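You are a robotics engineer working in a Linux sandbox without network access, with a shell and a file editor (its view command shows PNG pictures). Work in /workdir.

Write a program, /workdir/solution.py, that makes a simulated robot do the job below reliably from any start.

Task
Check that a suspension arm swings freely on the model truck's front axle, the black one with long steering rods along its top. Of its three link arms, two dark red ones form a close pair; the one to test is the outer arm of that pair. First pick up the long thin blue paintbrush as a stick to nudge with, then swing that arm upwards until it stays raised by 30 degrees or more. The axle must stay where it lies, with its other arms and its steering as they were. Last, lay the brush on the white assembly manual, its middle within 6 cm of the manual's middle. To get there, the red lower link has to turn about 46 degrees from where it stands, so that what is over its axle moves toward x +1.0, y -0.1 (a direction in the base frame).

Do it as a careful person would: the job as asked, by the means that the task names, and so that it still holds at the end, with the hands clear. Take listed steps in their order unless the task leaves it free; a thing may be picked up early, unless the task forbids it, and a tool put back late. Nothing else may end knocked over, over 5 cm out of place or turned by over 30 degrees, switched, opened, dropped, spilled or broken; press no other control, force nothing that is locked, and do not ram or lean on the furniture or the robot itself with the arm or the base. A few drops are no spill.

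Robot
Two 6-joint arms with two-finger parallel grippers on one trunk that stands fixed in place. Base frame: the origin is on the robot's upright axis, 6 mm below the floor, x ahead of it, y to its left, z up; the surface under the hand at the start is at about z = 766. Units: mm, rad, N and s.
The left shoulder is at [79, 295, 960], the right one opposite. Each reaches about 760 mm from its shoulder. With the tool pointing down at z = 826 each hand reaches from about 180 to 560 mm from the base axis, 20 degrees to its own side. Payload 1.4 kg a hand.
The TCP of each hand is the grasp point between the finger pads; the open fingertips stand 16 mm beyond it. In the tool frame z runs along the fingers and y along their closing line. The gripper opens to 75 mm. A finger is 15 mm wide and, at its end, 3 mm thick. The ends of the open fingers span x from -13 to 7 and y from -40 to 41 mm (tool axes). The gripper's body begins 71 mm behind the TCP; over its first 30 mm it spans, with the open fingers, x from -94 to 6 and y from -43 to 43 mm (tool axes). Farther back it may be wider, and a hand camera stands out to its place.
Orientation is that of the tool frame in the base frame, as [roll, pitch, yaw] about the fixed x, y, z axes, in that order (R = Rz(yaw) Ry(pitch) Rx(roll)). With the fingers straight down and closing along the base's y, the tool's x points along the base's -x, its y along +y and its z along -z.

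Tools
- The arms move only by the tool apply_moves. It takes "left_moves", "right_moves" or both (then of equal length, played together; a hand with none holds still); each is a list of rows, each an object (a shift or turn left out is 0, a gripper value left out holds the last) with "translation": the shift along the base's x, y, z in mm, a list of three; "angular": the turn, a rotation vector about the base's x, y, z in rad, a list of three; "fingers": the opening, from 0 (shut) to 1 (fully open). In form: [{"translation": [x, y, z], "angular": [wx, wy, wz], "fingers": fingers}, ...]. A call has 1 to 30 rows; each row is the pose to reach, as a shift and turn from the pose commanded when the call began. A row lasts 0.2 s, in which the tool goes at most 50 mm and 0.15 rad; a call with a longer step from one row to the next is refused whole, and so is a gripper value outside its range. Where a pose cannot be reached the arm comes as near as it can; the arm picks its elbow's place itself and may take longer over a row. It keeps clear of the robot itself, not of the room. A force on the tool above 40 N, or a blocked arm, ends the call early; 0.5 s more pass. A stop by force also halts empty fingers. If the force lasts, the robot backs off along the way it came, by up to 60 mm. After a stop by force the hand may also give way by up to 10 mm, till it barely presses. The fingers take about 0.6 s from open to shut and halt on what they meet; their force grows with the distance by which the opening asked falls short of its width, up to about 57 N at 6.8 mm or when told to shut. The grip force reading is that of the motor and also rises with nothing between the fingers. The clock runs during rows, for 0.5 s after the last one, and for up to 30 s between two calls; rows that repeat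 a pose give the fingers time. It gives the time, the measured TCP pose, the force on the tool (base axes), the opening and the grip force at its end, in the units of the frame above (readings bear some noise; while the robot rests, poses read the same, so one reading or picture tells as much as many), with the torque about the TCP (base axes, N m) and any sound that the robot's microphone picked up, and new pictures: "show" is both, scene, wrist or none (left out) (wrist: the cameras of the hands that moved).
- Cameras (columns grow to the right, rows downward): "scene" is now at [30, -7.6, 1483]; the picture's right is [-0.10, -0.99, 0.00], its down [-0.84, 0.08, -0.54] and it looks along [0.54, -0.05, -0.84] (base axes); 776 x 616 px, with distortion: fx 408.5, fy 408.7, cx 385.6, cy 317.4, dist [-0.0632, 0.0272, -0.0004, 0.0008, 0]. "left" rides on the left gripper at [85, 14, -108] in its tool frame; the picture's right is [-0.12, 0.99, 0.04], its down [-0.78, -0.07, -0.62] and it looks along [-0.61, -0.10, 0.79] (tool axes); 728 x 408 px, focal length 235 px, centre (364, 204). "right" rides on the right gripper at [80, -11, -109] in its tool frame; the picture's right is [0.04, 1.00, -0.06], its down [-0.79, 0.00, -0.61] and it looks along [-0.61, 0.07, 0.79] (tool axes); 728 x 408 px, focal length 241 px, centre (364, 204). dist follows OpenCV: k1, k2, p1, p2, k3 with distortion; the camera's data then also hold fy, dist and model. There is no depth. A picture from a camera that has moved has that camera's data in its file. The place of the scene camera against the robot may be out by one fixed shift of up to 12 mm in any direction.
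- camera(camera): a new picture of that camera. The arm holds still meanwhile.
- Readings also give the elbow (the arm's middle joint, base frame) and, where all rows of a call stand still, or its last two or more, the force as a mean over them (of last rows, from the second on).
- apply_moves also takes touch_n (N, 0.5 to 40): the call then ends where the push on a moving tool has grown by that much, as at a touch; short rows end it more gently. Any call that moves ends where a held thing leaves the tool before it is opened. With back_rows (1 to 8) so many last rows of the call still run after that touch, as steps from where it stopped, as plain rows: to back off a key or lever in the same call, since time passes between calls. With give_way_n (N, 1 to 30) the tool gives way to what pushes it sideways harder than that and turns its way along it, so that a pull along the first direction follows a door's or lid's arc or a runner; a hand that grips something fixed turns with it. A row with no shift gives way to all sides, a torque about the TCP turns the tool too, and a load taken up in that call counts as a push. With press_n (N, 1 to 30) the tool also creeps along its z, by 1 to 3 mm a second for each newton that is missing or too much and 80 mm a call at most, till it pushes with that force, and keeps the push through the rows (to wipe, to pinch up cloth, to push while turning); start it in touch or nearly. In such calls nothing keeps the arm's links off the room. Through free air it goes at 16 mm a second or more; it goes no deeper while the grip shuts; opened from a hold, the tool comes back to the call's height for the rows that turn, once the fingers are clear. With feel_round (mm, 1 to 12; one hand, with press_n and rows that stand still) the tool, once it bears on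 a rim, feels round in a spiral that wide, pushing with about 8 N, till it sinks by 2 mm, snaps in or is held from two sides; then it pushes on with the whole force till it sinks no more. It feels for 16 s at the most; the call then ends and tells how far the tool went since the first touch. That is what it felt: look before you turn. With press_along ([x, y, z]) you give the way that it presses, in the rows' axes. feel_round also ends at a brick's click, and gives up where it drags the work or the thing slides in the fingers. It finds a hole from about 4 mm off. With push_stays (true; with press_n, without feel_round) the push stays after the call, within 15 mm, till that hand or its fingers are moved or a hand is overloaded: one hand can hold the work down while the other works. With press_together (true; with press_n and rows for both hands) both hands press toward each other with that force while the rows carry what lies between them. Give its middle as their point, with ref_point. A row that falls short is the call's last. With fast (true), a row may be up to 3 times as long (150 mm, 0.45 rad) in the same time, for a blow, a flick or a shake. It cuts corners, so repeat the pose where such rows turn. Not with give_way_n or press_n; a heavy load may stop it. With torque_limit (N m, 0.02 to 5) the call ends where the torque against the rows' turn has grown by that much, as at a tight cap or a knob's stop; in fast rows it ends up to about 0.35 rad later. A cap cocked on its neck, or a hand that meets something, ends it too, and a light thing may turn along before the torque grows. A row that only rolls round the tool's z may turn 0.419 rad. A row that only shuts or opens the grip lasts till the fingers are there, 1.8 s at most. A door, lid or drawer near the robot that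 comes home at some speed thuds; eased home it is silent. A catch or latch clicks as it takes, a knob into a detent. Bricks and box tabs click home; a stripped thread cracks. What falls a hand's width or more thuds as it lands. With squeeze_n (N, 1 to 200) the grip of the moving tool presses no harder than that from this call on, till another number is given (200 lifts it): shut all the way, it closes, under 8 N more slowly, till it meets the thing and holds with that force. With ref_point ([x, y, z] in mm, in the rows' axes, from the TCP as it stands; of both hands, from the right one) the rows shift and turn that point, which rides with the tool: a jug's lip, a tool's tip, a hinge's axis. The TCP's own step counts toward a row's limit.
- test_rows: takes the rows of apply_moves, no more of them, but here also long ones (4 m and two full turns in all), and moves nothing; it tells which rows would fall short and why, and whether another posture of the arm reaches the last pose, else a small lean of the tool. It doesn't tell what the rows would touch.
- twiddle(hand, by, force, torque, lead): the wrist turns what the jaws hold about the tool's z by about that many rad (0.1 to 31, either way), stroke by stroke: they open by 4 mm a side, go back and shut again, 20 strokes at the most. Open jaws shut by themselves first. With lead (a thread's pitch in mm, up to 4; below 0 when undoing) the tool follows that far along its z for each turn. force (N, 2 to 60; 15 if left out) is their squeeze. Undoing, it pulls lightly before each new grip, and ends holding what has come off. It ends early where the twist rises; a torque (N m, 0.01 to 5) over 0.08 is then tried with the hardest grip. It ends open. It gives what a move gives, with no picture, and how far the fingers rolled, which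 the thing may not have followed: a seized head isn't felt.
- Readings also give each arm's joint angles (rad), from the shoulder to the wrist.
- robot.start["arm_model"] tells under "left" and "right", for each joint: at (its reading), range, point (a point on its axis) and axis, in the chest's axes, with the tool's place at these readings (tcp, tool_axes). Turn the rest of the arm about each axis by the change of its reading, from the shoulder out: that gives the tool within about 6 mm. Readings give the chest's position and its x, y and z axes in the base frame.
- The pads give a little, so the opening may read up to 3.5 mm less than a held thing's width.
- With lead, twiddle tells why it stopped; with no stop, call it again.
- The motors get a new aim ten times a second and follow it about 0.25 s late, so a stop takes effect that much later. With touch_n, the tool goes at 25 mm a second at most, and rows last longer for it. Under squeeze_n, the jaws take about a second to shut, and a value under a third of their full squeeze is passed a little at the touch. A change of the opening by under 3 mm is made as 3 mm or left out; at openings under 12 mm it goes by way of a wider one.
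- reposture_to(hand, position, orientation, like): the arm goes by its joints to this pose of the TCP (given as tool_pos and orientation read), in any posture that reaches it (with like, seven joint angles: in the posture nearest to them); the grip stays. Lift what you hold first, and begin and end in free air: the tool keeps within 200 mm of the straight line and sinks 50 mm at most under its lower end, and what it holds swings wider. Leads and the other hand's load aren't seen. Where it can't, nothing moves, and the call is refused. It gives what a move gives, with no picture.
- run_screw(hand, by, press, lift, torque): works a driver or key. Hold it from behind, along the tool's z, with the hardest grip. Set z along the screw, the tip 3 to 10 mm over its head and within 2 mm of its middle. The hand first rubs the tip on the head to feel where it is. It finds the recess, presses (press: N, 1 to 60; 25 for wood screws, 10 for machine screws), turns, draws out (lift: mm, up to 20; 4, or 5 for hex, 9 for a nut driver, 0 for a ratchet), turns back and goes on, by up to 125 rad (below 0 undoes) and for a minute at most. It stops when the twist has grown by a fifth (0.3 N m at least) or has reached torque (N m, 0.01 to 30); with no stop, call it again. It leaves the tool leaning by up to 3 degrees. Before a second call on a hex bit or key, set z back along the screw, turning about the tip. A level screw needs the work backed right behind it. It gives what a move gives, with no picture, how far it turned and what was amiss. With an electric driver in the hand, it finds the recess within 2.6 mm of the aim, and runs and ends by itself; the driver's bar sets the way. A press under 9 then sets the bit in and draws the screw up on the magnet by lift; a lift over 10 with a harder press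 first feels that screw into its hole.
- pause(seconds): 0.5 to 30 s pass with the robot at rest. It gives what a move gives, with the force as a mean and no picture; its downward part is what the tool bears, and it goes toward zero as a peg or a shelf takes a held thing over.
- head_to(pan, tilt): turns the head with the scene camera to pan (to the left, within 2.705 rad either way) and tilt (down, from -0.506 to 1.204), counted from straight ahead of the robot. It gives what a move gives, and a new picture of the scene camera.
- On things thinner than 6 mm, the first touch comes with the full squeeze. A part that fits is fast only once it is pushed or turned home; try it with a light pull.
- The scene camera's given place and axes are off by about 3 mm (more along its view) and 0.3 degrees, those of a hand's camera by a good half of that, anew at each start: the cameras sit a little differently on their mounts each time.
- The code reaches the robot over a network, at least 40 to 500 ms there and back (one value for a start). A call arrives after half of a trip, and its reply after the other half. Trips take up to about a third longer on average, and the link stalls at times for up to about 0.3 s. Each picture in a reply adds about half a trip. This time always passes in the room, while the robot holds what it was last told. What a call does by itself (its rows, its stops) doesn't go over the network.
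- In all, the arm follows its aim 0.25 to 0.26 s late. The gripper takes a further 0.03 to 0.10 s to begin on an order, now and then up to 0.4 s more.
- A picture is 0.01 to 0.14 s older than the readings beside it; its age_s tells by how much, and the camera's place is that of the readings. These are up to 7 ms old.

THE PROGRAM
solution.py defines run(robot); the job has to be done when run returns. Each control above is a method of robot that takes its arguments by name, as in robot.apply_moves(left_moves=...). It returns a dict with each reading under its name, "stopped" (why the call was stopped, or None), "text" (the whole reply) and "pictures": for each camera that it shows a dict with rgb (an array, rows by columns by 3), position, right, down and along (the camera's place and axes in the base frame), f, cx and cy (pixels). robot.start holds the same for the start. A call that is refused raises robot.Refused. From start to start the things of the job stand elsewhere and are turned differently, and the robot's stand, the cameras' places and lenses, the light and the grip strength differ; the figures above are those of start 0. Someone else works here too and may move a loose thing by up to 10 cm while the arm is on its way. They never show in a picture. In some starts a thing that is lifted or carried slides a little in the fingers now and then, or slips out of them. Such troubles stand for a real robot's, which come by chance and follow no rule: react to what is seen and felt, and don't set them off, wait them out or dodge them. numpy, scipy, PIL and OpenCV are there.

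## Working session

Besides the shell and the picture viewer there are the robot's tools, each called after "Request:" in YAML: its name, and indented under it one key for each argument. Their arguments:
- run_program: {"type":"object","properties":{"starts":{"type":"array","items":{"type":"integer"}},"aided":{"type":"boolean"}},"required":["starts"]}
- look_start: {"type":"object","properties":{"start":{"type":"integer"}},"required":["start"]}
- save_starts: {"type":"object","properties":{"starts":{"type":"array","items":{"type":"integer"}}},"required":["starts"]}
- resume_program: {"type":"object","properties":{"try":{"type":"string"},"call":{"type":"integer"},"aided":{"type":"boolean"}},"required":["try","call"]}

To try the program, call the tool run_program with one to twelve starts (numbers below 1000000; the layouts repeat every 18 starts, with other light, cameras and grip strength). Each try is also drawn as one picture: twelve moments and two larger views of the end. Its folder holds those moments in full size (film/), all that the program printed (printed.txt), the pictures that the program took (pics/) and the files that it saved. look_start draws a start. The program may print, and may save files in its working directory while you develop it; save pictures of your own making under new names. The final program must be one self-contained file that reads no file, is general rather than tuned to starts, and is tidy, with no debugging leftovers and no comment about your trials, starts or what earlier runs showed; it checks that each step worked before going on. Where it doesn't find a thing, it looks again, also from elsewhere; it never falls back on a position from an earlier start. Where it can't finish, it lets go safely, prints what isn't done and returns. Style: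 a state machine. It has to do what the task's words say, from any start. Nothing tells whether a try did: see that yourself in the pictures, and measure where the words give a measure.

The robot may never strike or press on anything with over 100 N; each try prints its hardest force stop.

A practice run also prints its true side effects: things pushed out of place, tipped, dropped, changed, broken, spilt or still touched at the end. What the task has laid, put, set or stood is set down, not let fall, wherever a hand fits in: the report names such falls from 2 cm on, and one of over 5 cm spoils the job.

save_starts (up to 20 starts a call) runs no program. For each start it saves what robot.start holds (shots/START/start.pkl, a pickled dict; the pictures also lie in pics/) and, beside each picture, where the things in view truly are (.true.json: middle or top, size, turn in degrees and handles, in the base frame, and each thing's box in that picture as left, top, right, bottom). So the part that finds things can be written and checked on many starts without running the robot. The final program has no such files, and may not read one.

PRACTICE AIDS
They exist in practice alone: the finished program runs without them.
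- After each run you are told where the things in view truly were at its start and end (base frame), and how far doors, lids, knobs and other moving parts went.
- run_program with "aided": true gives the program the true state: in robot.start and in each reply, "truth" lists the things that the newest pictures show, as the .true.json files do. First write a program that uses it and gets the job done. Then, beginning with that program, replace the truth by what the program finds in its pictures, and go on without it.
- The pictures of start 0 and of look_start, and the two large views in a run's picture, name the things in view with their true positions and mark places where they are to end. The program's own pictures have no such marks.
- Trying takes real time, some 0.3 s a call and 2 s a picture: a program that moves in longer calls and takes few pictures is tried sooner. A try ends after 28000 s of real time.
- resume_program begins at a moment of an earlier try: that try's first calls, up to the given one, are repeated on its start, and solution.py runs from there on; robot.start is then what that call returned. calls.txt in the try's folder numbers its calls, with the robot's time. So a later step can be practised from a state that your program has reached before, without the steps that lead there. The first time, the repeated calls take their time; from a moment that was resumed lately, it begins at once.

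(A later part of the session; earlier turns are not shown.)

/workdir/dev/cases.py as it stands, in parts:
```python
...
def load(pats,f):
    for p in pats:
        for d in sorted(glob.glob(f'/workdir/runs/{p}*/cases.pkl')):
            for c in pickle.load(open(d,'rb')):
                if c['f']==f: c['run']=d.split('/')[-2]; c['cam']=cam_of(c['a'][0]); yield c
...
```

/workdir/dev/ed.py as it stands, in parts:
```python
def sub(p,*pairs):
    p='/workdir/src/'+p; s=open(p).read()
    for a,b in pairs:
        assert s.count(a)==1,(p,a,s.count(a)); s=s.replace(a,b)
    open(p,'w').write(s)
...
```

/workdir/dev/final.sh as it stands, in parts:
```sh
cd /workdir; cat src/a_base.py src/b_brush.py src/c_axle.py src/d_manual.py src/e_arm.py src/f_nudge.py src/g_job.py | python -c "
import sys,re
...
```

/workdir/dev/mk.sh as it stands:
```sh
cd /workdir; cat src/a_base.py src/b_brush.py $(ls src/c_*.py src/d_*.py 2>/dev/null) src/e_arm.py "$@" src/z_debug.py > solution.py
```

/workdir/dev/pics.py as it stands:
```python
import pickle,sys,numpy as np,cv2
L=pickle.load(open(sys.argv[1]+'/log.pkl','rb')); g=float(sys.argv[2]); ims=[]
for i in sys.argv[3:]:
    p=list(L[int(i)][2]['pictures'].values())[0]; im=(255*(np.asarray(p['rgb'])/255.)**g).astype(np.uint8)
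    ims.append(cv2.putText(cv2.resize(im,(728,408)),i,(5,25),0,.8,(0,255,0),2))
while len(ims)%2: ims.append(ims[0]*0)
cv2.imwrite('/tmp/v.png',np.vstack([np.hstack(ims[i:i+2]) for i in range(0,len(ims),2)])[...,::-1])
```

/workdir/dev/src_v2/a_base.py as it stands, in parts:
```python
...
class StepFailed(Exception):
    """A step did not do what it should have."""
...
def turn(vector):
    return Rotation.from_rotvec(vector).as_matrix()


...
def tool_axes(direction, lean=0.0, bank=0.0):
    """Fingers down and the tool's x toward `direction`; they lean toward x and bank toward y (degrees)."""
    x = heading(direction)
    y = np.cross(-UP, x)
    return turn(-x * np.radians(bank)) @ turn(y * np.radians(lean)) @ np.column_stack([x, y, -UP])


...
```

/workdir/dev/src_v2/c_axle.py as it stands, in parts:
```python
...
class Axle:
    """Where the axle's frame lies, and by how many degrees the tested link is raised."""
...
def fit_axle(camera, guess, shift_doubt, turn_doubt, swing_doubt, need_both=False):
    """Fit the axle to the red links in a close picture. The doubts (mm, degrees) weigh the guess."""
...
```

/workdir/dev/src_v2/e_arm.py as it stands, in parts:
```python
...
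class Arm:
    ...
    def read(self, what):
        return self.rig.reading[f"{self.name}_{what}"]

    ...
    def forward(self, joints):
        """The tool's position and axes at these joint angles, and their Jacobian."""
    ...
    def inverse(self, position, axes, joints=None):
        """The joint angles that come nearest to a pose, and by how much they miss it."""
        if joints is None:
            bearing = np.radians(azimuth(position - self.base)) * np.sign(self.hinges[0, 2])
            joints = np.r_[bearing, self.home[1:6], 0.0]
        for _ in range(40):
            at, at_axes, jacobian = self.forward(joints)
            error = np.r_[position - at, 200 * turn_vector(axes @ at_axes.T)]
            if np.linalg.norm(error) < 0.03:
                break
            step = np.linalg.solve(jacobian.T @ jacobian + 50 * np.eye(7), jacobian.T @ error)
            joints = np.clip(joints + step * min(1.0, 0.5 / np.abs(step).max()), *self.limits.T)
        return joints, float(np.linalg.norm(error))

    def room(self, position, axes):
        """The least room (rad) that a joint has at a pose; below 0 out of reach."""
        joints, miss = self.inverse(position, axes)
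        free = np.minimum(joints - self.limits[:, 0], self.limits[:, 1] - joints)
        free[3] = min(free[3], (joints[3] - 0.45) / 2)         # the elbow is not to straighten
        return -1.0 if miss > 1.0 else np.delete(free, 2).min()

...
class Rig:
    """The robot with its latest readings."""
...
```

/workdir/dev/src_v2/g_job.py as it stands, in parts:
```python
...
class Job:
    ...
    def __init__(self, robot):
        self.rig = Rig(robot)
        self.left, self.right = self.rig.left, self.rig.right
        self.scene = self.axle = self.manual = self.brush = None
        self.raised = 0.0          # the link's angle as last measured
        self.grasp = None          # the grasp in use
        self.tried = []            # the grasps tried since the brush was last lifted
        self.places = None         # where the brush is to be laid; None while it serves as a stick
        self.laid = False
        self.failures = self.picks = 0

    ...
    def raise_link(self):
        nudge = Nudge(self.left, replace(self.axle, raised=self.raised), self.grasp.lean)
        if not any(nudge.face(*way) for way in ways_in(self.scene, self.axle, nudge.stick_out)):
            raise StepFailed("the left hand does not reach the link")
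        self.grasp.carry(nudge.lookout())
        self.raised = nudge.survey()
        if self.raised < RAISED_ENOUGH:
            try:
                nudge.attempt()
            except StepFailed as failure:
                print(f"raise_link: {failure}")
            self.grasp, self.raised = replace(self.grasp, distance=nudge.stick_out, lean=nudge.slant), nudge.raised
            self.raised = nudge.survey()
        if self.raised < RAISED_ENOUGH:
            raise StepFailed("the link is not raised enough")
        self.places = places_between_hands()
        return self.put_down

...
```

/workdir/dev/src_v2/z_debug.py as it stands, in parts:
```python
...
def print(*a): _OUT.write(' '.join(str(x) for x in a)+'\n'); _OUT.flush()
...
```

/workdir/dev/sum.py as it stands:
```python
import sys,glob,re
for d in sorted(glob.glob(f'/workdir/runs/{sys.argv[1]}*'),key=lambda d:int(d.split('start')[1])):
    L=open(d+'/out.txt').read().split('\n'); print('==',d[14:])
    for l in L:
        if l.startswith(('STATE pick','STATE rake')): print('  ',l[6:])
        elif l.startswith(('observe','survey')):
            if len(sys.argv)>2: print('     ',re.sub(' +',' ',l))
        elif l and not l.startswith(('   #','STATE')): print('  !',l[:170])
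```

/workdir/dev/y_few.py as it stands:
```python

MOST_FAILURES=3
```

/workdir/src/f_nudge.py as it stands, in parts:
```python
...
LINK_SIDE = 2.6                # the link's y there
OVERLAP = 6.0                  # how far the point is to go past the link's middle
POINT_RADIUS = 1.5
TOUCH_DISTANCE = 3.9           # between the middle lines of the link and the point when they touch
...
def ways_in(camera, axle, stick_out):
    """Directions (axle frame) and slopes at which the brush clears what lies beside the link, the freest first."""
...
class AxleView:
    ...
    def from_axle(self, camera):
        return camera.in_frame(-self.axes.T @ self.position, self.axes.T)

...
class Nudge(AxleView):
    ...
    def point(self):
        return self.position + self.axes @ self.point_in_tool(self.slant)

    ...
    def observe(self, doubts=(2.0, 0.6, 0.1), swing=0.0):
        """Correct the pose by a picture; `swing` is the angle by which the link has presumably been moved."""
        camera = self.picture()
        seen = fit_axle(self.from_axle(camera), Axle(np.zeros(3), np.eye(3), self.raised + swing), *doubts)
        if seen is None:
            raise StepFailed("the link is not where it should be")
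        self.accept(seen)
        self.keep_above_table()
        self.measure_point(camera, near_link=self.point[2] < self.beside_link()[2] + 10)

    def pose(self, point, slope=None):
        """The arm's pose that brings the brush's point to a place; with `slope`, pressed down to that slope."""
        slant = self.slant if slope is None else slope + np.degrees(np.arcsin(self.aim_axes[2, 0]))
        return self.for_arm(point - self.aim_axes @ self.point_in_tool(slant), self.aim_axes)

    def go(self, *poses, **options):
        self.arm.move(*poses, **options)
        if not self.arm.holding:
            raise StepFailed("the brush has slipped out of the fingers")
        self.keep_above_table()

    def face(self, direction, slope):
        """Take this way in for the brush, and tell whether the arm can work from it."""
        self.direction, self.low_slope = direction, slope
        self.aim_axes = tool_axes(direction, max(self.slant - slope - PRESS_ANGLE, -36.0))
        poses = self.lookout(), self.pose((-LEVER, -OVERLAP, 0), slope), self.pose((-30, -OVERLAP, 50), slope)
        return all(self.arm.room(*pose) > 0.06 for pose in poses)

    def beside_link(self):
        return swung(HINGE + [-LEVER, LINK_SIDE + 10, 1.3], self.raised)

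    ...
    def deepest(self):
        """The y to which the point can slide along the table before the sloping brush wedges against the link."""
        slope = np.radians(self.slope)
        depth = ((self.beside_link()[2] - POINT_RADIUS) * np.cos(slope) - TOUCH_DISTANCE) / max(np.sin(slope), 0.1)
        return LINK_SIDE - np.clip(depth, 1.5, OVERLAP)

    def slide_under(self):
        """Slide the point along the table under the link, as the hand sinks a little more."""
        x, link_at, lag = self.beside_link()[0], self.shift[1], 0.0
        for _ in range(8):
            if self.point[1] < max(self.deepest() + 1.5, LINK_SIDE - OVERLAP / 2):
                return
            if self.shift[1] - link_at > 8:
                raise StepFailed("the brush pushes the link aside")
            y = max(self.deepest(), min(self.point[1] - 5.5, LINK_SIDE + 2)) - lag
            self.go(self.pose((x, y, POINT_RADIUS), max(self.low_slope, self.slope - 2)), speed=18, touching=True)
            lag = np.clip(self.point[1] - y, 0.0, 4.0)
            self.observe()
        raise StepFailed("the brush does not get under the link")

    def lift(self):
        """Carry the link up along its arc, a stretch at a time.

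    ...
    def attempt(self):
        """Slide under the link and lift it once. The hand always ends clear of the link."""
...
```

```bash
cd /workdir && python dev/sum.py 036 v; grep -n -A22 "STATE raise_link" runs/036_start1030/out.txt | head -30 | cut -c1-200
```

```text
== 036_start1030
   pick_up left d118 False lean 0 0 op36  brush [366.   36.5 768.7] 115
   pick_up left d62 True lean 20 0.0 op36 stick brush [280.6 154.2 766.3] -100
      survey tip [-14.7 -55.5 91.6] slope 21 raised 0.1 out 61.3 TRUE tip [-16. -53. 89.5] slope 22 raised 0.0
      observe tip [-51.5 -29. 42.3] slope 53 raised 0.1 out 60.3 TRUE tip [-50.3 -28.5 42.5] slope 54 raised 0.0
      observe tip [-54.4 -2.3 18.1] slope 52 raised 0.1 out 60.3 TRUE tip [-53.4 -2.3 19. ] slope 53 raised 0.0
      observe tip [-55.3 19.7 1.9] slope 41 raised 0.1 out 61.0 TRUE tip [-54.5 20.7 1.5] slope 43 raised 0.0
      observe tip [-54.2 16.8 1.7] slope 26 raised 0.1 out 61.0 TRUE tip [-53.2 19. 2. ] slope 26 raised 0.0
      observe tip [-50.2 5.1 8.9] slope 26 raised 0.1 out 61.0 TRUE tip [-48.8 6.9 8. ] slope 25 raised 0.0
      observe tip [-50.2 3.8 9.3] slope 26 raised 0.1 out 61.0 TRUE tip [-48.3 4.4 8. ] slope 25 raised -3.2
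      observe tip [-58.7 -1.5 4.2] slope 26 raised 0.1 out 61.0 TRUE tip [-55.6 5.2 1. ] slope 25 raised -3.0
  ! raise_link: the link is not where it should be
      survey tip [-29. -72.1 113.4] slope -4 raised -0.8 out 61.0 TRUE tip [-27.6 -67.1 81. ] slope 11 raised -3.0
  ! raise_link: the link is not raised enough
   pick_up left d62 True lean 20 0.0 op36 stick brush [283.5  17.4 765.1] -79
      survey tip [-20.3 -55.4 91.8] slope 22 raised -0.7 out 60.2 TRUE tip [-17.9 -52.1 91.5] slope 22 raised -3.0
      observe tip [-51.1 -18.4 48.2] slope 43 raised -0.7 out 58.7 TRUE tip [-49.7 -17.5 47.5] slope 43 raised -3.0
      observe tip [-54. 0.3 23.8] slope 43 raised -0.7 out 58.7 TRUE tip [-53.4 -0.5 23.5] slope 43 raised -3.0
      observe tip [-48.9 17.2 2.9] slope 27 raised -0.7 out 59.0 TRUE tip [-48.6 17. 1.5] slope 26 raised -3.0
      observe tip [-50.1 14.8 1.7] slope 21 raised -0.7 out 59.0 TRUE tip [-49.4 14.4 2. ] slope 19 raised -3.0
      observe tip [-53.3 5.7 1.7] slope 20 raised -0.7 out 59.0 TRUE tip [-52.2 5.4 2. ] slope 17 raised -3.0
      observe tip [-51.7 0. 1.6] slope 19 raised -0.7 out 59.0 TRUE tip [-50.1 -0. 1. ] slope 17 raised -1.1
      observe tip [-50.8 -4.1 4.2] slope 19 raised -0.7 out 59.0 TRUE tip [-50. -4.4 4.5] slope 17 raised 3.4
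  ! raise_link: the link is not where it should be
      survey tip [-23.4 -62.7 117.4] slope -3 raised 1.1 out 59.0 TRUE tip [-20.9 -63.6 95. ] slope 7 raised 3.6
  ! raise_link: the link is not raised enough
   pick_up left d62 True lean 20 0.0 op36 stick brush [284.2  18.2 765.9] -79
      survey tip [-19.7 -51.3 91.2] slope 20 raised 1.1 out 61.8 TRUE tip [-19.1 -50.8 90. ] slope 22 raised 3.6
      observe tip [-49.5 -21.5 51.2] slope 43 raised 1.1 out 60.7 TRUE tip [-49. -21.1 52. ] slope 45 raised 3.6
      observe tip [-55.6 -3.2 17.1] slope 43 raised 1.1 out 66.3 TRUE tip [-54.2 0.5 23.5] slope 45 raised 3.6
      observe tip [-54.1 21.1 4.4] slope 28 raised 1.1 out 61.3 TRUE tip [-52.2 25.9 1.5] slope 35 raised 3.6
      observe tip [-47.2 17.4 2.1] slope 24 raised 1.1 out 61.2 TRUE tip [-45.2 19.4 1. ] slope 28 raised 3.6
      observe tip [-52.5 5.6 1.9] slope 24 raised 1.1 out 61.2 TRUE tip [-50.5 7.6 1.5] slope 26 raised 3.6
      observe tip [-50.2 0.2 1.8] slope 22 raised 1.2 out 60.8 TRUE tip [-49.6 1.4 2. ] slope 24 raised 3.6
      observe tip [-49.7 -2.9 1.5] slope 22 raised 1.3 out 61.0 TRUE tip [-48. -1.7 1. ] slope 24 raised 3.6
      observe tip [-46.4 -3.2 16.8] slope 22 raised 17.9 out 60.3 TRUE tip [-45. -3.7 15. ] slope 24 raised 17.8
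      observe tip [-43.5 -3.5 27.5] slope 22 raised 31.5 out 60.5 TRUE tip [-42.8 -4.2 25. ] slope 24 raised 31.3
      observe tip [-40.5 -4.3 33.5] slope 21 raised 39.4 out 60.3 TRUE tip [-39.9 -5.5 30.5] slope 24 raised 39.2
      observe tip [-37. -4.1 34.7] slope 22 raised 43.5 out 60.5 TRUE tip [-35.1 -5.3 32. ] slope 24 raised 43.4
      survey tip [-23.5 -64. 114.9] slope 1 raised 43.1 out 60.5 TRUE tip [-21.6 -64.1 108. ] slope 4 raised 43.4
   pick_up right d118 False lean 0 0 op36  brush [282.5  19.  766. ] -79
  ! Done: the arm stays raised by 43 degrees, and the brush lies 10 mm from the manual's middle.
32:STATE raise_link
33-   #33 pic left
34-   #35 l t 81.8 at [519.  178.9 882.8] err [0.6 2.6 3.2] [ 0.1 -0.7  0.6] F [-5.7, -0.5, -0.4] w 4.1 56.9 B [516.0, 239.0, 893.0] yaw 95.0 z [849.0, 937.0] L -0.8 [545.0, 184.0, 765.0] 0.11
35-   #36 l t 83.1 at [517.5 174.1 880.4] err [-0.9 -2.2  0.8] [-0.1  0.1 -0.4] F [-4.5, 1.3, -1.3] w 4.1 56.9 B [516.0, 237.0, 890.0] yaw 94.0 z [846.0, 934.0] L -0.8 [545.0, 184.0, 765.0] 0.11
36-   #37 pic left
37-survey tip [-14.7 -55.5  91.6] slope 21 raised 0.1 out 61.3 TRUE tip [-16.  -53.   89.5] slope 22 raised 0.0
38-   #38 l t 87.2 at [491.1 180.5 853. ] err [-1.4 -2.5 -2.8] [ 0.5  0.2 -0.4] F [0.3, -0.7, 1.5] w 4.1 58.0 B [493.0, 228.0, 891.0] yaw 89.0 z [799.0, 983.0] L -0.8 [545.0, 184.0, 765.0] 0.11
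39-   #39 pic left
40-observe tip [-51.5 -29.   42.3] slope 53 raised 0.1 out 60.3 TRUE tip [-50.3 -28.5  42.5] slope 54 raised 0.0
41-   #40 l t 89.8 at [492.7 209.1 829. ] err [-1.4  0.7 -4.3] [0.1 0.6 0. ] F [5.6, -2.8, -1.0] w 4.1 56.7 B [495.0, 255.0, 866.0] yaw 87.0 z [775.0, 958.0] L -0.8 [545.0, 184.0, 765.0] 0.11
42-   #42 pic left
43-observe tip [-54.4  -2.3  18.1] slope 52 raised 0.1 out 60.3 TRUE tip [-53.4  -2.3  19. ] slope 53 raised 0.0
44-   #43 l t 95.5 at [494.5 238.3 804.7] err [-0.9  1.3  7.3] [ 0.6 -0.1 -0. ] F [2.7, -0.7, 3.5] w 4.8 10.8 B [495.0, 293.0, 836.0] yaw 88.0 z [758.0, 914.0] L -0.8 [545.0, 184.0, 765.0] 0.11
45-   #44 pic left
46-observe tip [-55.3  19.7   1.9] slope 41 raised 0.1 out 61.0 TRUE tip [-54.5  20.7   1.5] slope 43 raised 0.0
47-   #45 l t 98.1 at [494.9 244.4 791.2] err [-1.3  4.8  1.8] [ 0.6 -0.1  0.3] F [0.6, -1.6, 1.8] w 4.4 10.9 B [496.0, 310.0, 809.0] yaw 89.0 z [758.0, 859.0] L -0.8 [545.0, 184.0, 765.0] 0.11
48-   #46 pic left
49-observe tip [-54.2  16.8   1.7] slope 26 raised 0.1 out 61.0 TRUE tip [-53.2  19.    2. ] slope 26 raised 0.0
50-   #47 l t 100.5 at [496.9 231.1 798.2] err [2.  0.6 4.1] [ 0.1 -0.3  0.1] F [-3.9, 2.3, 0.2] w 4.4 11.0 B [499.0, 298.0, 814.0] yaw 89.0 z [765.0, 864.0] L -0.8 [545.0, 184.0, 765.0] 0.11
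51-   #48 pic left
52-observe tip [-50.2   5.1   8.9] slope 26 raised 0.1 out 61.0 TRUE tip [-48.8   6.9   8. ] slope 25 raised 0.0
53-   #49 l t 102.6 at [495.1 226.8 796.8] err [1.3 2.7 2.5] [0.2 0.2 0.2] F [-3.9, 1.6, 1.2] w 4.4 10.4 B [497.0, 294.0, 814.0] yaw 89.0 z [764.0, 863.0] L -4.0 [543.0, 184.0, 765.0] 0.08
54-   #50 pic left
--
84:STATE raise_link
85-   #76 pic left
86-   #78 l t 170.1 at [513.4 171.6 881.3] err [-2.6 -4.5  0.2] [-0.1 -0.2 -0.4] F [-4.6, 0.4, -1.0] w 4.1 57.2 B [511.0, 233.0, 892.0] yaw 95.0 z [848.0, 936.0] L -3.8 [541.0, 182.0, 765.0] 0.02
87-   #79 l t 171.4 at [515.3 173.1 881.4] err [-0.7 -3.   0.3] [-0.   0.  -0.4] F [-4.4, 0.0, -0.2] w 4.1 57.2 B [513.0, 234.0, 892.0] yaw 95.0 z [848.0, 936.0] L -3.8 [541.0, 182.0, 765.0] 0.02
88-   #80 pic left
89-survey tip [-20.3 -55.4  91.8] slope 22 raised -0.7 out 60.2 TRUE tip [-17.9 -52.1  91.5] slope 22 raised -3.0
```

```bash
cd /workdir && sed -n '54,62p;90,118p' runs/036_start1030/out.txt | grep -v "pic left" | sed 's/ B \[.* L / L /' | cut -c1-200; grep -n head_to runs/035_start1030/calls.txt | head -8; ls runs/035_start1030/pics | head -80 | grep png | tr '\n' ' '; ls runs/035_start1030/pics | wc -l
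```

```text
observe tip [-50.2   3.8   9.3] slope 26 raised 0.1 out 61.0 TRUE tip [-48.3   4.4   8. ] slope 25 raised -3.2
   #51 l t 105.0 at [483.9 222.7 791.9] err [-4.7  3.5 -0.5] [ 0.6  1.3 -0.1] F [3.5, -0.2, -1.5] w 4.4 10.6 L -3.8 [541.0, 182.0, 765.0] 0.02
observe tip [-58.7  -1.5   4.2] slope 26 raised 0.1 out 61.0 TRUE tip [-55.6   5.2   1. ] slope 25 raised -3.0
   #54 l t 109.1 at [482.2 241.3 789.5] err [-0.4 -2.1 -0.8] [-0.1 -0.1  0.3] F [4.9, -3.8, -0.4] w 4.1 56.8 L -3.8 [541.0, 182.0, 765.0] 0.02
   #55 l t 111.4 at [477.4 246.5 884.5] err [1.7 2.3 2.2] [-0.2 -0.2  0.3] F [-1.3, 0.2, -1.7] w 4.1 56.9 L -3.8 [541.0, 182.0, 765.0] 0.02
raise_link: the link is not where it should be
   #56 l t 113.7 at [511.2 160.  878.3] err [-2.1 -1.2 -1.4] [0.  0.1 0.1] F [4.9, -1.1, -0.3] w 4.1 57.5 L -3.8 [541.0, 182.0, 765.0] 0.02
   #81 l t 175.2 at [490.7 192.6 851.8] err [-0.3 -0.2 -2.6] [-0.1 -0.1  0.3] F [1.0, 0.6, 1.5] w 4.1 57.2 L -3.8 [541.0, 182.0, 765.0] 0.02
observe tip [-51.1 -18.4  48.2] slope 43 raised -0.7 out 58.7 TRUE tip [-49.7 -17.5  47.5] slope 43 raised -3.0
   #83 l t 177.6 at [488.2 212.3 827.9] err [-0.7  0.2  0.3] [ 0.2  0.  -0.3] F [0.9, -0.1, 0.3] w 4.1 57.2 L -3.8 [541.0, 182.0, 765.0] 0.02
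observe tip [-54.    0.3  23.8] slope 43 raised -0.7 out 58.7 TRUE tip [-53.4  -0.5  23.5] slope 43 raised -3.0
   #86 l t 183.5 at [491.8 235.5 792.3] err [2.6 0.5 3.8] [ 0.6 -0.7  0.2] F [-1.5, 0.2, 1.8] w 4.4 11.1 L -3.8 [541.0, 182.0, 765.0] 0.02
observe tip [-48.9  17.2   2.9] slope 27 raised -0.7 out 59.0 TRUE tip [-48.6  17.    1.5] slope 26 raised -3.0
   #88 l t 185.6 at [490.5 234.8 785.9] err [2.3 1.6 2.5] [ 0.3 -0.1  0.1] F [-2.8, 1.2, 1.9] w 4.4 10.8 L -3.8 [541.0, 182.0, 765.0] 0.02
observe tip [-50.1  14.8   1.7] slope 21 raised -0.7 out 59.0 TRUE tip [-49.4  14.4   2. ] slope 19 raised -3.0
   #90 l t 187.8 at [486.7 226.1 784.9] err [-0.8  1.1  0.2] [0.2 0.2 0.1] F [-4.8, 3.0, 1.4] w 4.4 10.3 L -3.8 [541.0, 182.0, 765.0] 0.02
observe tip [-53.3   5.7   1.7] slope 20 raised -0.7 out 59.0 TRUE tip [-52.2   5.4   2. ] slope 17 raised -3.0
   #92 l t 189.8 at [488.2 220.3 785.2] err [1.3 0.8 0.4] [0.1 0.  0.2] F [-2.4, 1.6, 0.6] w 4.4 10.8 L -1.9 [540.0, 182.0, 765.0] 0.01
observe tip [-51.7   0.    1.6] slope 19 raised -0.7 out 59.0 TRUE tip [-50.1  -0.    1. ] slope 17 raised -1.1
   #94 l t 191.9 at [489.3 215.9 788.2] err [1.9 0.1 2.2] [ 0.1 -0.   0.3] F [-5.6, 2.3, -0.2] w 4.4 10.3 L 2.6 [540.0, 182.0, 765.0] 0.0
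observe tip [-50.8  -4.1   4.2] slope 19 raised -0.7 out 59.0 TRUE tip [-50.   -4.4   4.5] slope 17 raised 3.4
   #97 l t 196.0 at [489.3 237.6 786.8] err [ 1.8 -1.1 -0.2] [-0.1  0.1  0.4] F [4.4, -2.0, -1.4] w 4.1 57.3 L 2.8 [540.0, 182.0, 765.0] 0.0
   #98 l t 198.3 at [481.3 238.4 880.4] err [ 0.8 -0.4  1.4] [-0.1  0.2 -0.1] F [2.8, -0.9, -1.9] w 4.1 57.3 L 2.8 [540.0, 182.0, 765.0] 0.0
raise_link: the link is not where it should be
   #99 l t 200.4 at [517.3 161.4 882.8] err [ 1.9 -0.8  1.8] [ 0.1 -0.1  0.2] F [4.1, 0.1, -0.8] w 4.1 57.3 L 2.8 [540.0, 182.0, 765.0] 0.0
survey tip [-23.4 -62.7 117.4] slope -3 raised 1.1 out 59.0 TRUE tip [-20.9 -63.6  95. ] slope 7 raised 3.6
raise_link: the link is not raised enough
STATE recover
3:3 9.1 s head_to
21:21 49.7 s head_to
68:68 143.4 s head_to
109:109 228.6 s head_to
135:135 290.4 s head_to
161:161 352.5 s head_to
187:187 414.2 s head_to
213:213 476.2 s head_to
000_left.png 000_right.png 000_scene.png 004_scene.png 008_left.png 010_left.png 013_left.png 028_scene.png 032_left.png 034_left.png 036_left.png 039_left.png 041_left.png 046_left.png 052_left.png 054_left.png 058_left.png 061_left.png 063_left.png 065_left.png 068_left.png 070_left.png 076_left.png 087_scene.png 091_left.png 093_left.png 095_left.png 100_left.png 105_left.png 107_left.png 111_left.png 113_left.png 116_left.png 118_left.png 120_left.png 126_left.png 136_scene.png 139_left.png 141_left.png 144_left.png 286
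```

```bash
cd /workdir && python dev/pics.py runs/036_start1030 0.7 46 50 94 96
```

```text
Traceback (most recent call last):
  File "/workdir/dev/pics.py", line 4, in <module>
    p=list(L[int(i)][2]['pictures'].values())[0]; im=(255*(np.asarray(p['rgb'])/255.)**g).astype(np.uint8)
      ~~~~~~~~~~~~~~~~~~~~~~~~~~~~~~~~~~~~~~~^^^
IndexError: list index out of range
```

```bash
cd /workdir && python dev/pics.py runs/036_start1030 0.7 46 50 93 95
```

```text
(no output)
```

View /tmp/v.png

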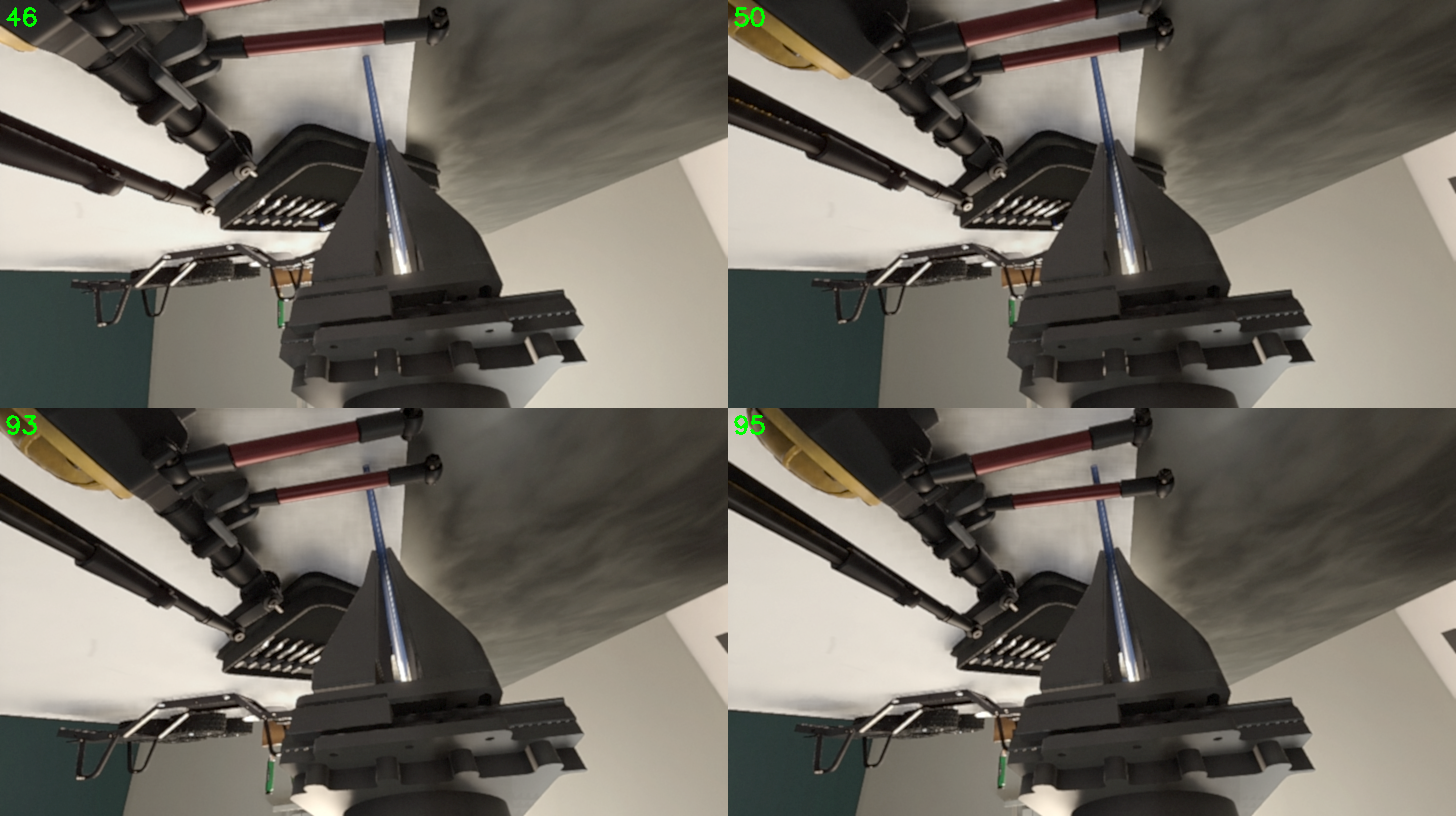

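Request:
resume_program:
  try: "035_start1030"
  call: 109
  aided: true

```text
start 1030: the program ran to its end; ended at 414 s after 82 calls; force stops 0; side effects: none; picture: runs/037_start1030/film.png
truly, at the start (base frame, mm): grease brush middle [369.0, 27.0, 763.0], turned 116.0 degrees; red lower link middle [494.0, 192.0, 766.0], turned to -0.8 degrees (shut 0.0, open 53.0); assembly manual middle [472.0, -293.0, 761.0], turned 95.0 degrees; red upper link middle [495.0, 167.0, 776.0], turned to -0.6 degrees (shut 0.0, open 55.0); front lower link middle [493.0, 130.0, 773.0], turned to -0.6 degrees (shut 0.0, open 45.0); link bracket middle [472.0, -57.0, 763.0], turned -12.0 degrees; drag link middle [559.0, 123.0, 807.0], turned to 0.4 degrees (shut 0.0, open -70.0); servo lead middle [499.0, -8.0, 763.0]; tie rod middle [565.0, 141.0, 802.0], turned to -0.0 degrees (shut 0.0, open 33.0); right steering knuckle middle [567.0, 229.0, 779.0], turned to 0.0 degrees (shut 0.0, open 32.0); loop strap length middle [546.0, -72.0, 815.0], turned to -0.0 degrees (shut 0.0, open 75.0); right front stub shaft middle [568.0, 245.0, 775.0], turned to 0.0 degrees (shut 0.0, open 360.0); loop strap length middle [545.0, -66.0, 809.0], turned to -0.0 degrees (shut 0.0, open 75.0); front axle middle [553.0, 144.0, 776.0], turned 84.0 degrees; loop strap length middle [543.0, -64.0, 801.0], turned to -0.1 degrees (shut 0.0, open 75.0); loop strap length middle [541.0, -63.0, 790.0], turned to -0.1 degrees (shut 0.0, open 75.0)
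truly, at the end (base frame, mm): grease brush middle [282.0, 222.0, 762.0], turned 88.0 degrees; red lower link middle [494.0, 192.0, 771.0], turned to 4.8 degrees (shut 0.0, open 53.0); assembly manual middle [472.0, -293.0, 761.0], turned 95.0 degrees; upper case spine middle [517.0, 405.0, 766.0], turned to 0.2 degrees (shut 0.0, open 100.0); steering wheel middle [366.0, -779.0, 905.0], turned to -0.0 degrees (shut 0.0, open 35.0); manual page middle [472.0, -293.0, 764.0], its own corners [[620.0, -387.0, 765.0], [600.0, -173.0, 764.0], [323.0, -199.0, 764.0], [343.0, -413.0, 765.0]], 100% lying open; bit handle middle [542.0, 381.0, 776.0], turned 128.0 degrees; servo horn middle [579.0, -542.0, 801.0], turned to 25.0 degrees (shut 0.0, open 90.0); receiver box middle [490.0, -666.0, 784.0], turned -125.0 degrees; radio transmitter middle [417.0, -778.0, 866.0], turned -121.0 degrees; spare servo middle [570.0, -541.0, 777.0], turned -42.0 degrees; tool case middle [560.0, 349.0, 768.0], turned -52.0 degrees; tool case lid middle [561.0, 346.0, 764.0], turned to 0.2 degrees (shut 0.0, open 100.0); shop rag middle [535.0, 649.0, 761.0], its own corners [[486.0, 698.0, 759.0], [484.0, 693.0, 761.0], [484.0, 692.0, 762.0], [487.0, 696.0, 765.0]], 27% lying open; hex bit middle [578.0, 372.0, 772.0], turned 128.0 degrees; hex bit middle [585.0, 362.0, 772.0], turned 128.0 degrees
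truly, parts that move: red lower link turns from 0 (shut) to 53 (open) degrees: -0.8 at the start, -0.8 to 4.8 on the way, 4.8 at the end; red upper link turns from 0 (shut) to 55 (open) degrees: -0.6 at the start, -0.7 to -0.6 on the way, -0.7 at the end; front lower link turns from 0 (shut) to 45 (open) degrees: -0.6 at the start, -0.7 to -0.6 on the way, -0.7 at the end; drag link turns from 0 (shut) to -70 (open) degrees: 0.4 at the start, 0.4 to 0.5 on the way, 0.5 at the end; tie rod turns from 0 (shut) to 33 (open) degrees: -0 at the start, -0 to -0 on the way, -0 at the end; right steering knuckle turns from 0 (shut) to 32 (open) degrees: 0 at the start, 0 to 0 on the way, 0 at the end; loop strap length turns from 0 (shut) to 75 (open) degrees: -0 at the start, -0 to -0 on the way, -0 at the end; right front stub shaft turns from 0 (shut) to 360 (open) degrees: 0 at the start, 0 to 0 on the way, 0 at the end
```

```bash
cd /workdir && python dev/sum.py 037 v; grep -n -A14 "STATE raise_link" runs/037_start1030/out.txt | head -16 | sed 's/ B \[.* L / L /' | cut -c1-200; ls dev
```

```text
== 037_start1030
   pick_up left d62 True lean 20 0.0 op36 stick brush [279.2  20.5 768.7] -79
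      survey tip [-18.6 -50.3 91.4] slope 19 raised 1.5 out 62.0 TRUE tip [-19.8 -50.5 87. ] slope 23 raised 5.6
  ! raise_link: the way leads out of the left arm's reach
      survey tip [-11.6 -64.2 93.7] slope 21 raised 1.7 out 62.0 TRUE tip [-11.5 -64.7 87.5] slope 26 raised 5.6
  ! raise_link: the link is not raised enough
   pick_up left d62 True lean 20 0.0 op36 stick brush [285.1  15.3 765.9] -79
      survey tip [-15.7 -52.6 96.2] slope 19 raised 1.6 out 62.0 TRUE tip [-16.5 -53.4 91.5] slope 23 raised 5.6
  ! raise_link: the way leads out of the left arm's reach
      survey tip [ -8. -59.1 87.1] slope 22 raised 1.7 out 62.0 TRUE tip [-10.1 -59.3 84. ] slope 26 raised 5.6
  ! raise_link: the link is not raised enough
   pick_up left d62 True lean 20 0.0 op36 stick brush [286.3  16.3 766. ] -79
      survey tip [-15.9 -51.4 93.1] slope 19 raised 1.7 out 61.2 TRUE tip [-16.7 -51.2 89. ] slope 23 raised 5.6
  ! raise_link: the way leads out of the left arm's reach
      survey tip [-11.4 -61.9 89.7] slope 21 raised 1.8 out 61.2 TRUE tip [-11.8 -62. 85. ] slope 25 raised 5.6
  ! raise_link: the link is not raised enough
  ! Not done: the outer red arm is not raised by 30 degrees.
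  ! Not done: the brush does not lie on the manual.
13:STATE raise_link
14-   #13 pic left
15-   #15 l t 262.4 at [515.1 179.5 880.1] err [-0.4  2.7 -0.6] [-0.3  0.2  0.3] F [-4.8, 1.1, -1.9] w 4.4 57.1 L 4.8 [544.0, 184.0, 765.0] 0.1
16-   #16 l t 263.8 at [514.9 178.1 880.1] err [-0.6  1.3 -0.6] [-0.3  0.2  0. ] F [-8.9, 1.3, -1.1] w 4.4 56.6 L 4.8 [544.0, 184.0, 765.0] 0.1
17-   #17 pic left
18-survey tip [-18.6 -50.3  91.4] slope 19 raised 1.5 out 62.0 TRUE tip [-19.8 -50.5  87. ] slope 23 raised 5.6
19-   #17 l t 263.8 at [514.9 178.1 880.1] err [19.8 -2.6 20.9] [-33.1 -15.6  -3.6] F [-8.9, 1.3, -1.1] w 4.4 56.6 L 4.8 [544.0, 184.0, 765.0] 0.1
20-   #18 l t 266.7 at [514.7 177.3 880.3] err [  0.3  23.8 -26.4] [-33.1 -15.6  -3.8] F [-5.3, 1.5, -0.7] w 4.4 56.9 L 4.8 [544.0, 184.0, 765.0] 0.1
21-raise_link: the way leads out of the left arm's reach
22-   #19 l t 268.2 at [521.5 161.3 882.9] err [-0.6 -0.1  1.8] [-0.3 -0.3  0.3] F [-9.4, 2.8, -1.5] w 4.4 56.9 L 4.8 [544.0, 184.0, 765.0] 0.1
23-   #20 pic left
24-survey tip [-11.6 -64.2  93.7] slope 21 raised 1.7 out 62.0 TRUE tip [-11.5 -64.7  87.5] slope 26 raised 5.6
25-raise_link: the link is not raised enough
26-STATE recover
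27-STATE put_down
--
an1.py
c_axle_020.py
cases.py
data.py
drift.py
ed.py
exp1.py
exp2.py
exp3.py
exp4.py
exp5.py
exp6.py
f_nudge_018.py
final.sh
final_v1.py
final_v2.py
kin.py
lib0.py
mk.sh
mont.py
pics.py
rect.py
replay.py
seg.py
shoves.py
slant.py
slips.py
src_v1
src_v2
stiff.py
sum.py
t_1016.py
t_axle.py
t_brush.py
t_brush2.py
t_cases.py
t_fit.py
t_keep.py
t_keep2.py
t_keep3.py
t_keep4.py
t_manual.py
t_meas.py
t_near.py
t_plan.py
t_shove.py
t_vote.py
t_ways.py
y_few.py
y_first.py
y_rake.py
y_test.py
```

```bash
cd /workdir && cat dev/replay.py; cat dev/t_cases.py | head -60; cat dev/cases.py | head -50; python - <<'E'
import pickle
L=pickle.load(open('/workdir/runs/037_start1030/log.pkl','rb'))
for i in (15,16,19): print(L[i][2]['left_joint angles'],L[i][2]['left_orientation'])
L=pickle.load(open('/workdir/runs/036_start1030/log.pkl','rb'))
for i in (36,38,40,43,45,47,79,81,83,86): print(i,L[i][2]['left_joint angles'],L[i][2]['left_orientation'])
E
```

```text
"""python dev/replay.py RUN...: replays logged replies through that run's own program, dumping the vision calls' inputs to runs/X/cases.pkl"""
import sys,pickle,glob,types,os
def replay(d):
    src=open(d+'/solution.py').read().split('# ---- development hooks')[0]
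    M=types.ModuleType('sol'); sys.modules['sol']=M; M.print=lambda *a:None; exec(src,M.__dict__)
    LOG=pickle.load(open(d+'/log.pkl','rb')); st={'i':0}; T={}; cases=[]
    class R:
        class Refused(Exception): pass
        start=LOG[0][2]
        def __getattr__(s,n):
            def f(**k):
                st['i']+=1; c,a,r=LOG[st['i']]; assert c==n
                for t in r.get('truth') or []: T[t['name']]=t
                return r
            return f
    def hook(name):
        f=getattr(M,name)
        def g(*a,**k):
            top=not st.get('in'); st['in']=True
            aa=[dict(x.__dict__) if hasattr(x,'__dict__') else x for x in a]
            aa[0]['rgb']=aa[0]['rgb'].astype('uint8')
            r=f(*a,**k)
            if top:
                st['in']=False
                cases.append(dict(i=st['i'],f=name,a=aa,k=k,r=dict(r.__dict__) if hasattr(r,'__dict__') else r,B=T.get('grease brush'),L=T.get('red lower link')))
            return r
        setattr(M,name,g)
    for n in ('measure_axle','fit_axle','held_point'): hook(n)
    M.run(R()); pickle.dump(cases,open(d+'/cases.pkl','wb')); print(d,len(cases))
for p in sys.argv[1:]:
    for d in sorted(glob.glob(f'/workdir/runs/{p}*')): replay(d)
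exec(open('/workdir/dev/cases.py').read())
import time
pats=sys.argv[1:]
for f in ('measure_axle','fit_axle','held_point'):
    n=0; E=[]; t=time.time()
    for c in load(pats,f):
        n+=1
        if f=='held_point':
            r=held_point(c['cam'],*c['a'][1:])
            if r is None or (c['r'] is not None and np.abs(r-c['r']).max()>1): print(f,c['run'],c['i'],r,c['r'])
            continue
        g=Axle(**c['a'][1]); old=c['r'] and Axle(**c['r']); true=c['L']['now']+.8
        if g.raised<-8: continue
        r=globals()[f](c['cam'],g,*c['a'][2:],**c['k']); P=OUTER_RED[1]
        if r: E.append(r.raised-true)
        if r is None or abs(r.raised-true)>3.5 or (old and np.linalg.norm(old.world(P)-r.world(P))>2.5):
            print(f,c['run'],c['i'],'true %.1f guess %.1f'%(true,g.raised),'new',r and (round(float(r.raised),1),r.world(P)-g.world(P)),'old',old and (round(float(old.raised),1),old.world(P)-g.world(P)))
    print(f,n,'%.2fs each'%((time.time()-t)/max(n,1)),E and (np.mean(E).round(1),np.std(E).round(1)))
import sys,pickle,glob
for f in ('a_base','b_brush','c_axle'): exec(open(f'/workdir/src/{f}.py').read())
np.set_printoptions(precision=1,suppress=True,linewidth=200)
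def cam_of(d):
    c=Camera.__new__(Camera); c.__dict__.update(d); c.rgb=c.rgb.astype(np.float32); return c
def load(pats,f):
    for p in pats:
        for d in sorted(glob.glob(f'/workdir/runs/{p}*/cases.pkl')):
            for c in pickle.load(open(d,'rb')):
                if c['f']==f: c['run']=d.split('/')[-2]; c['cam']=cam_of(c['a'][0]); yield c
def draw(cam,axles,scale=2,crop=None):
    im=cv2.resize(cam.rgb.astype(np.uint8),None,fx=scale,fy=scale,interpolation=cv2.INTER_CUBIC)
    for ax,col in axles:
        if ax is None: continue
        for rod in (swung(OUTER_RED,ax.raised),INNER_RED,BLACK_LINK,AXLE_TUBE,STEERING_RODS):
            for p in (cam.project(ax.world(rod))+.5)*scale-.5: cv2.circle(im,tuple(np.round(p).astype(int)),2,col,-1)
    if crop: im=im[crop[1]*scale:crop[3]*scale,crop[0]*scale:crop[2]*scale]
    return im
def sheet(ims,n,path):
    while len(ims)%n: ims.append(np.zeros_like(ims[0]))
    cv2.imwrite(path,np.vstack([np.hstack(ims[i:i+n]) for i in range(0,len(ims),n)])[...,::-1])
[0.194, 0.545, 0.0, 1.56, 0.77, 1.646, 1.749] [-2.866, 0.026, -1.574]
[0.197, 0.546, 0.0, 1.559, 0.77, 1.648, 1.745] [-2.866, 0.026, -1.579]
[0.248, 0.595, 0.0, 1.459, 0.84, 1.698, 1.778] [-2.873, 0.07, -1.585]
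36 [0.202, 0.56, 0.0, 1.534, 0.778, 1.642, 1.726] [-2.864, 0.028, -1.604]
38 [0.384, 0.923, 0.0, 1.011, 1.435, 2.112, 1.983] [3.134, 0.583, -1.609]
40 [0.323, 0.904, 0.0, 1.14, 1.3, 2.115, 1.911] [3.117, 0.578, -1.618]
43 [0.264, 0.883, 0.0, 1.279, 1.136, 2.138, 1.845] [3.133, 0.587, -1.607]
45 [0.251, 0.901, 0.0, 1.304, 1.091, 2.142, 1.838] [3.133, 0.588, -1.602]
47 [0.276, 0.908, 0.0, 1.26, 1.133, 2.129, 1.859] [3.136, 0.578, -1.606]
79 [0.209, 0.548, 0.0, 1.55, 0.777, 1.651, 1.749] [-2.863, 0.03, -1.587]
81 [0.293, 0.824, 0.0, 1.162, 1.29, 1.943, 1.885] [3.126, 0.394, -1.578]
83 [0.255, 0.812, 0.0, 1.279, 1.169, 1.953, 1.84] [3.124, 0.4, -1.583]
86 [0.204, 0.843, 0.0, 1.374, 1.019, 1.967, 1.799] [3.138, 0.407, -1.567]
```

```bash
cd /workdir && python - <<'E'
import sys; sys.path.insert(0,'dev')
from ed import *
sub('e_arm.py',('''            step = np.linalg.solve(jacobian.T''','''            jacobian[:, joints == np.where(jacobian.T @ error < 0, *self.limits.T)] = 0.0      # joints at their stops
            step = np.linalg.solve(jacobian.T'''))
sub('f_nudge.py',('''        seen = fit_axle(self.from_axle(camera), Axle(np.zeros(3), np.eye(3), self.raised + swing), *doubts)
''','''        view, guess = self.from_axle(camera), Axle(np.zeros(3), np.eye(3), self.raised + swing)
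        seen = fit_axle(view, guess, *doubts) or fit_axle(view, guess, 5.0, 2.5, 8.0)
'''),
('''        """Slide the point along the table under the link, as the hand sinks a little more."""
        x, link_at, lag = self.beside_link()[0], self.shift[1], 0.0
        for _ in range(8):
            if self.point[1] < max(self.deepest() + 1.5, LINK_SIDE - OVERLAP / 2):
                return
            if self.shift[1] - link_at > 8:
                raise StepFailed("the brush pushes the link aside")
            y = max(self.deepest(), min(self.point[1] - 5.5, LINK_SIDE + 2)) - lag
            self.go(self.pose((x, y, POINT_RADIUS), max(self.low_slope, self.slope - 2)), speed=18, touching=True)
''','''        """Slide the point along the table under the link, as the hand sinks a little more."""
        x, link_at, lag = self.beside_link()[0], self.shift[1], 0.0
        for _ in range(10):
            _, y, z = self.point
            if y < max(self.deepest() + 1.5, LINK_SIDE - OVERLAP / 2):
                return
            if self.shift[1] - link_at > 8:
                raise StepFailed("the brush pushes the link aside")
            if y > LINK_SIDE and z > max(self.beside_link()[2] - TOUCH_DISTANCE, 4.0):     # too high to pass under
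                y, sinking = max(y, LINK_SIDE + 7), 3.0
            else:
                y = max(self.deepest(), min(y - 5.5, LINK_SIDE + 2)) - lag
                sinking = np.clip(self.slope - self.low_slope, 0.7, 2.0)
            self.go(self.pose((x, y, POINT_RADIUS), self.slope - sinking), speed=18, touching=True)
'''))
sub('g_job.py',('''        if not any(nudge.face(*way) for way in ways_in(self.scene, self.axle, nudge.stick_out)):
            raise StepFailed("the left hand does not reach the link")
''','''        ways = [way for way in ways_in(self.scene, self.axle, nudge.stick_out) if nudge.face(*way)]
        if not ways:
            raise StepFailed("the left hand does not reach the link")
        nudge.face(*ways[self.attempts // 2 % len(ways)])
'''),('''            try:
                nudge.attempt()
''','''            self.attempts += 1
            try:
                nudge.attempt()
'''),('self.failures = self.picks = 0','self.failures = self.picks = self.attempts = 0'))
E
cat > dev/t_ik.py <<'E'
import pickle,types,sys,numpy as np,time
def mod(d):
    M=types.ModuleType(d); sys.modules[d]=M
    exec(''.join(open(f'/workdir/{d}/{f}.py').read() for f in 'a_base b_brush c_axle d_manual e_arm f_nudge g_job'.split()),M.__dict__); return M
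L=pickle.load(open('/workdir/runs/036_start1030/log.pkl','rb'))
class R: start=L[0][2]
A,B=mod('dev/src_v2'),mod('src'); a,b=A.Rig(R).left,B.Rig(R).left
rng=np.random.default_rng(0); D=[]
for i in range(1500):
    p=np.array([rng.uniform(160,620),rng.uniform(-250,550),rng.uniform(760,900)]); ax=A.tool_axes(rng.uniform(0,360),rng.uniform(-36,30),rng.uniform(-30,30))
    D.append((a.room(p,ax),b.room(p,ax)))
D=np.array(D); print((D[:,0]>0).mean(),(D[:,1]>0).mean(),D[np.abs(D[:,0]-D[:,1])>.01])
j=np.array([0.384, 0.923, 0.0, 1.011, 1.435, 2.112, 1.983]); p,ax,_=a.forward(j)
for d in (0,3,6,9,12):
  for dz in (0,30,60):
    q=A.turn([0,0,np.radians(d)])@ax; print(d,dz,[(x.inverse(p+[0,0,dz],q,j)[0].round(2)[[4,6]],round(x.inverse(p+[0,0,dz],q,j)[1],1)) for x in (a,b)])
E
python dev/t_ik.py; bash dev/mk.sh src/f_nudge.py src/g_job.py dev/y_few.py
```

```text
0.42733333333333334 0.42733333333333334 [[-1.          0.        ]
 [-1.         -0.04273742]
 [-1.          0.        ]
 [-1.          0.        ]]
0 0 [(array([1.44, 1.98]), 0.0), (array([1.44, 1.98]), 0.0)]
0 30 [(array([1.54, 1.98]), 2.7), (array([1.54, 1.98]), 0.7)]
0 60 [(array([1.54, 1.98]), 45.9), (array([1.54, 1.96]), 10.0)]
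3 0 [(array([1.48, 2.04]), 0.0), (array([1.48, 2.04]), 0.0)]
3 30 [(array([1.54, 2.04]), 19.2), (array([1.54, 2.03]), 4.5)]
3 60 [(array([1.54, 2.04]), 69.0), (array([1.54, 2.  ]), 14.0)]
6 0 [(array([1.53, 2.06]), 7.2), (array([1.51, 2.06]), 5.2)]
6 30 [(array([1.54, 2.06]), 34.1), (array([1.54, 2.06]), 24.4)]
6 60 [(array([1.54, 2.06]), 94.6), (array([1.54, 2.05]), 17.8)]
9 0 [(array([1.54, 2.06]), 17.4), (array([1.52, 2.06]), 13.4)]
9 30 [(array([1.54, 2.06]), 50.3), (array([1.54, 2.06]), 29.3)]
9 60 [(array([1.54, 2.06]), 135.1), (array([1.54, 2.06]), 57.7)]
12 0 [(array([1.54, 2.06]), 31.3), (array([1.53, 2.06]), 21.6)]
12 30 [(array([1.54, 2.06]), 69.7), (array([1.54, 2.06]), 23.3)]
12 60 [(array([1.54, 2.06]), 141.4), (array([1.54, 2.06]), 61.4)]
```

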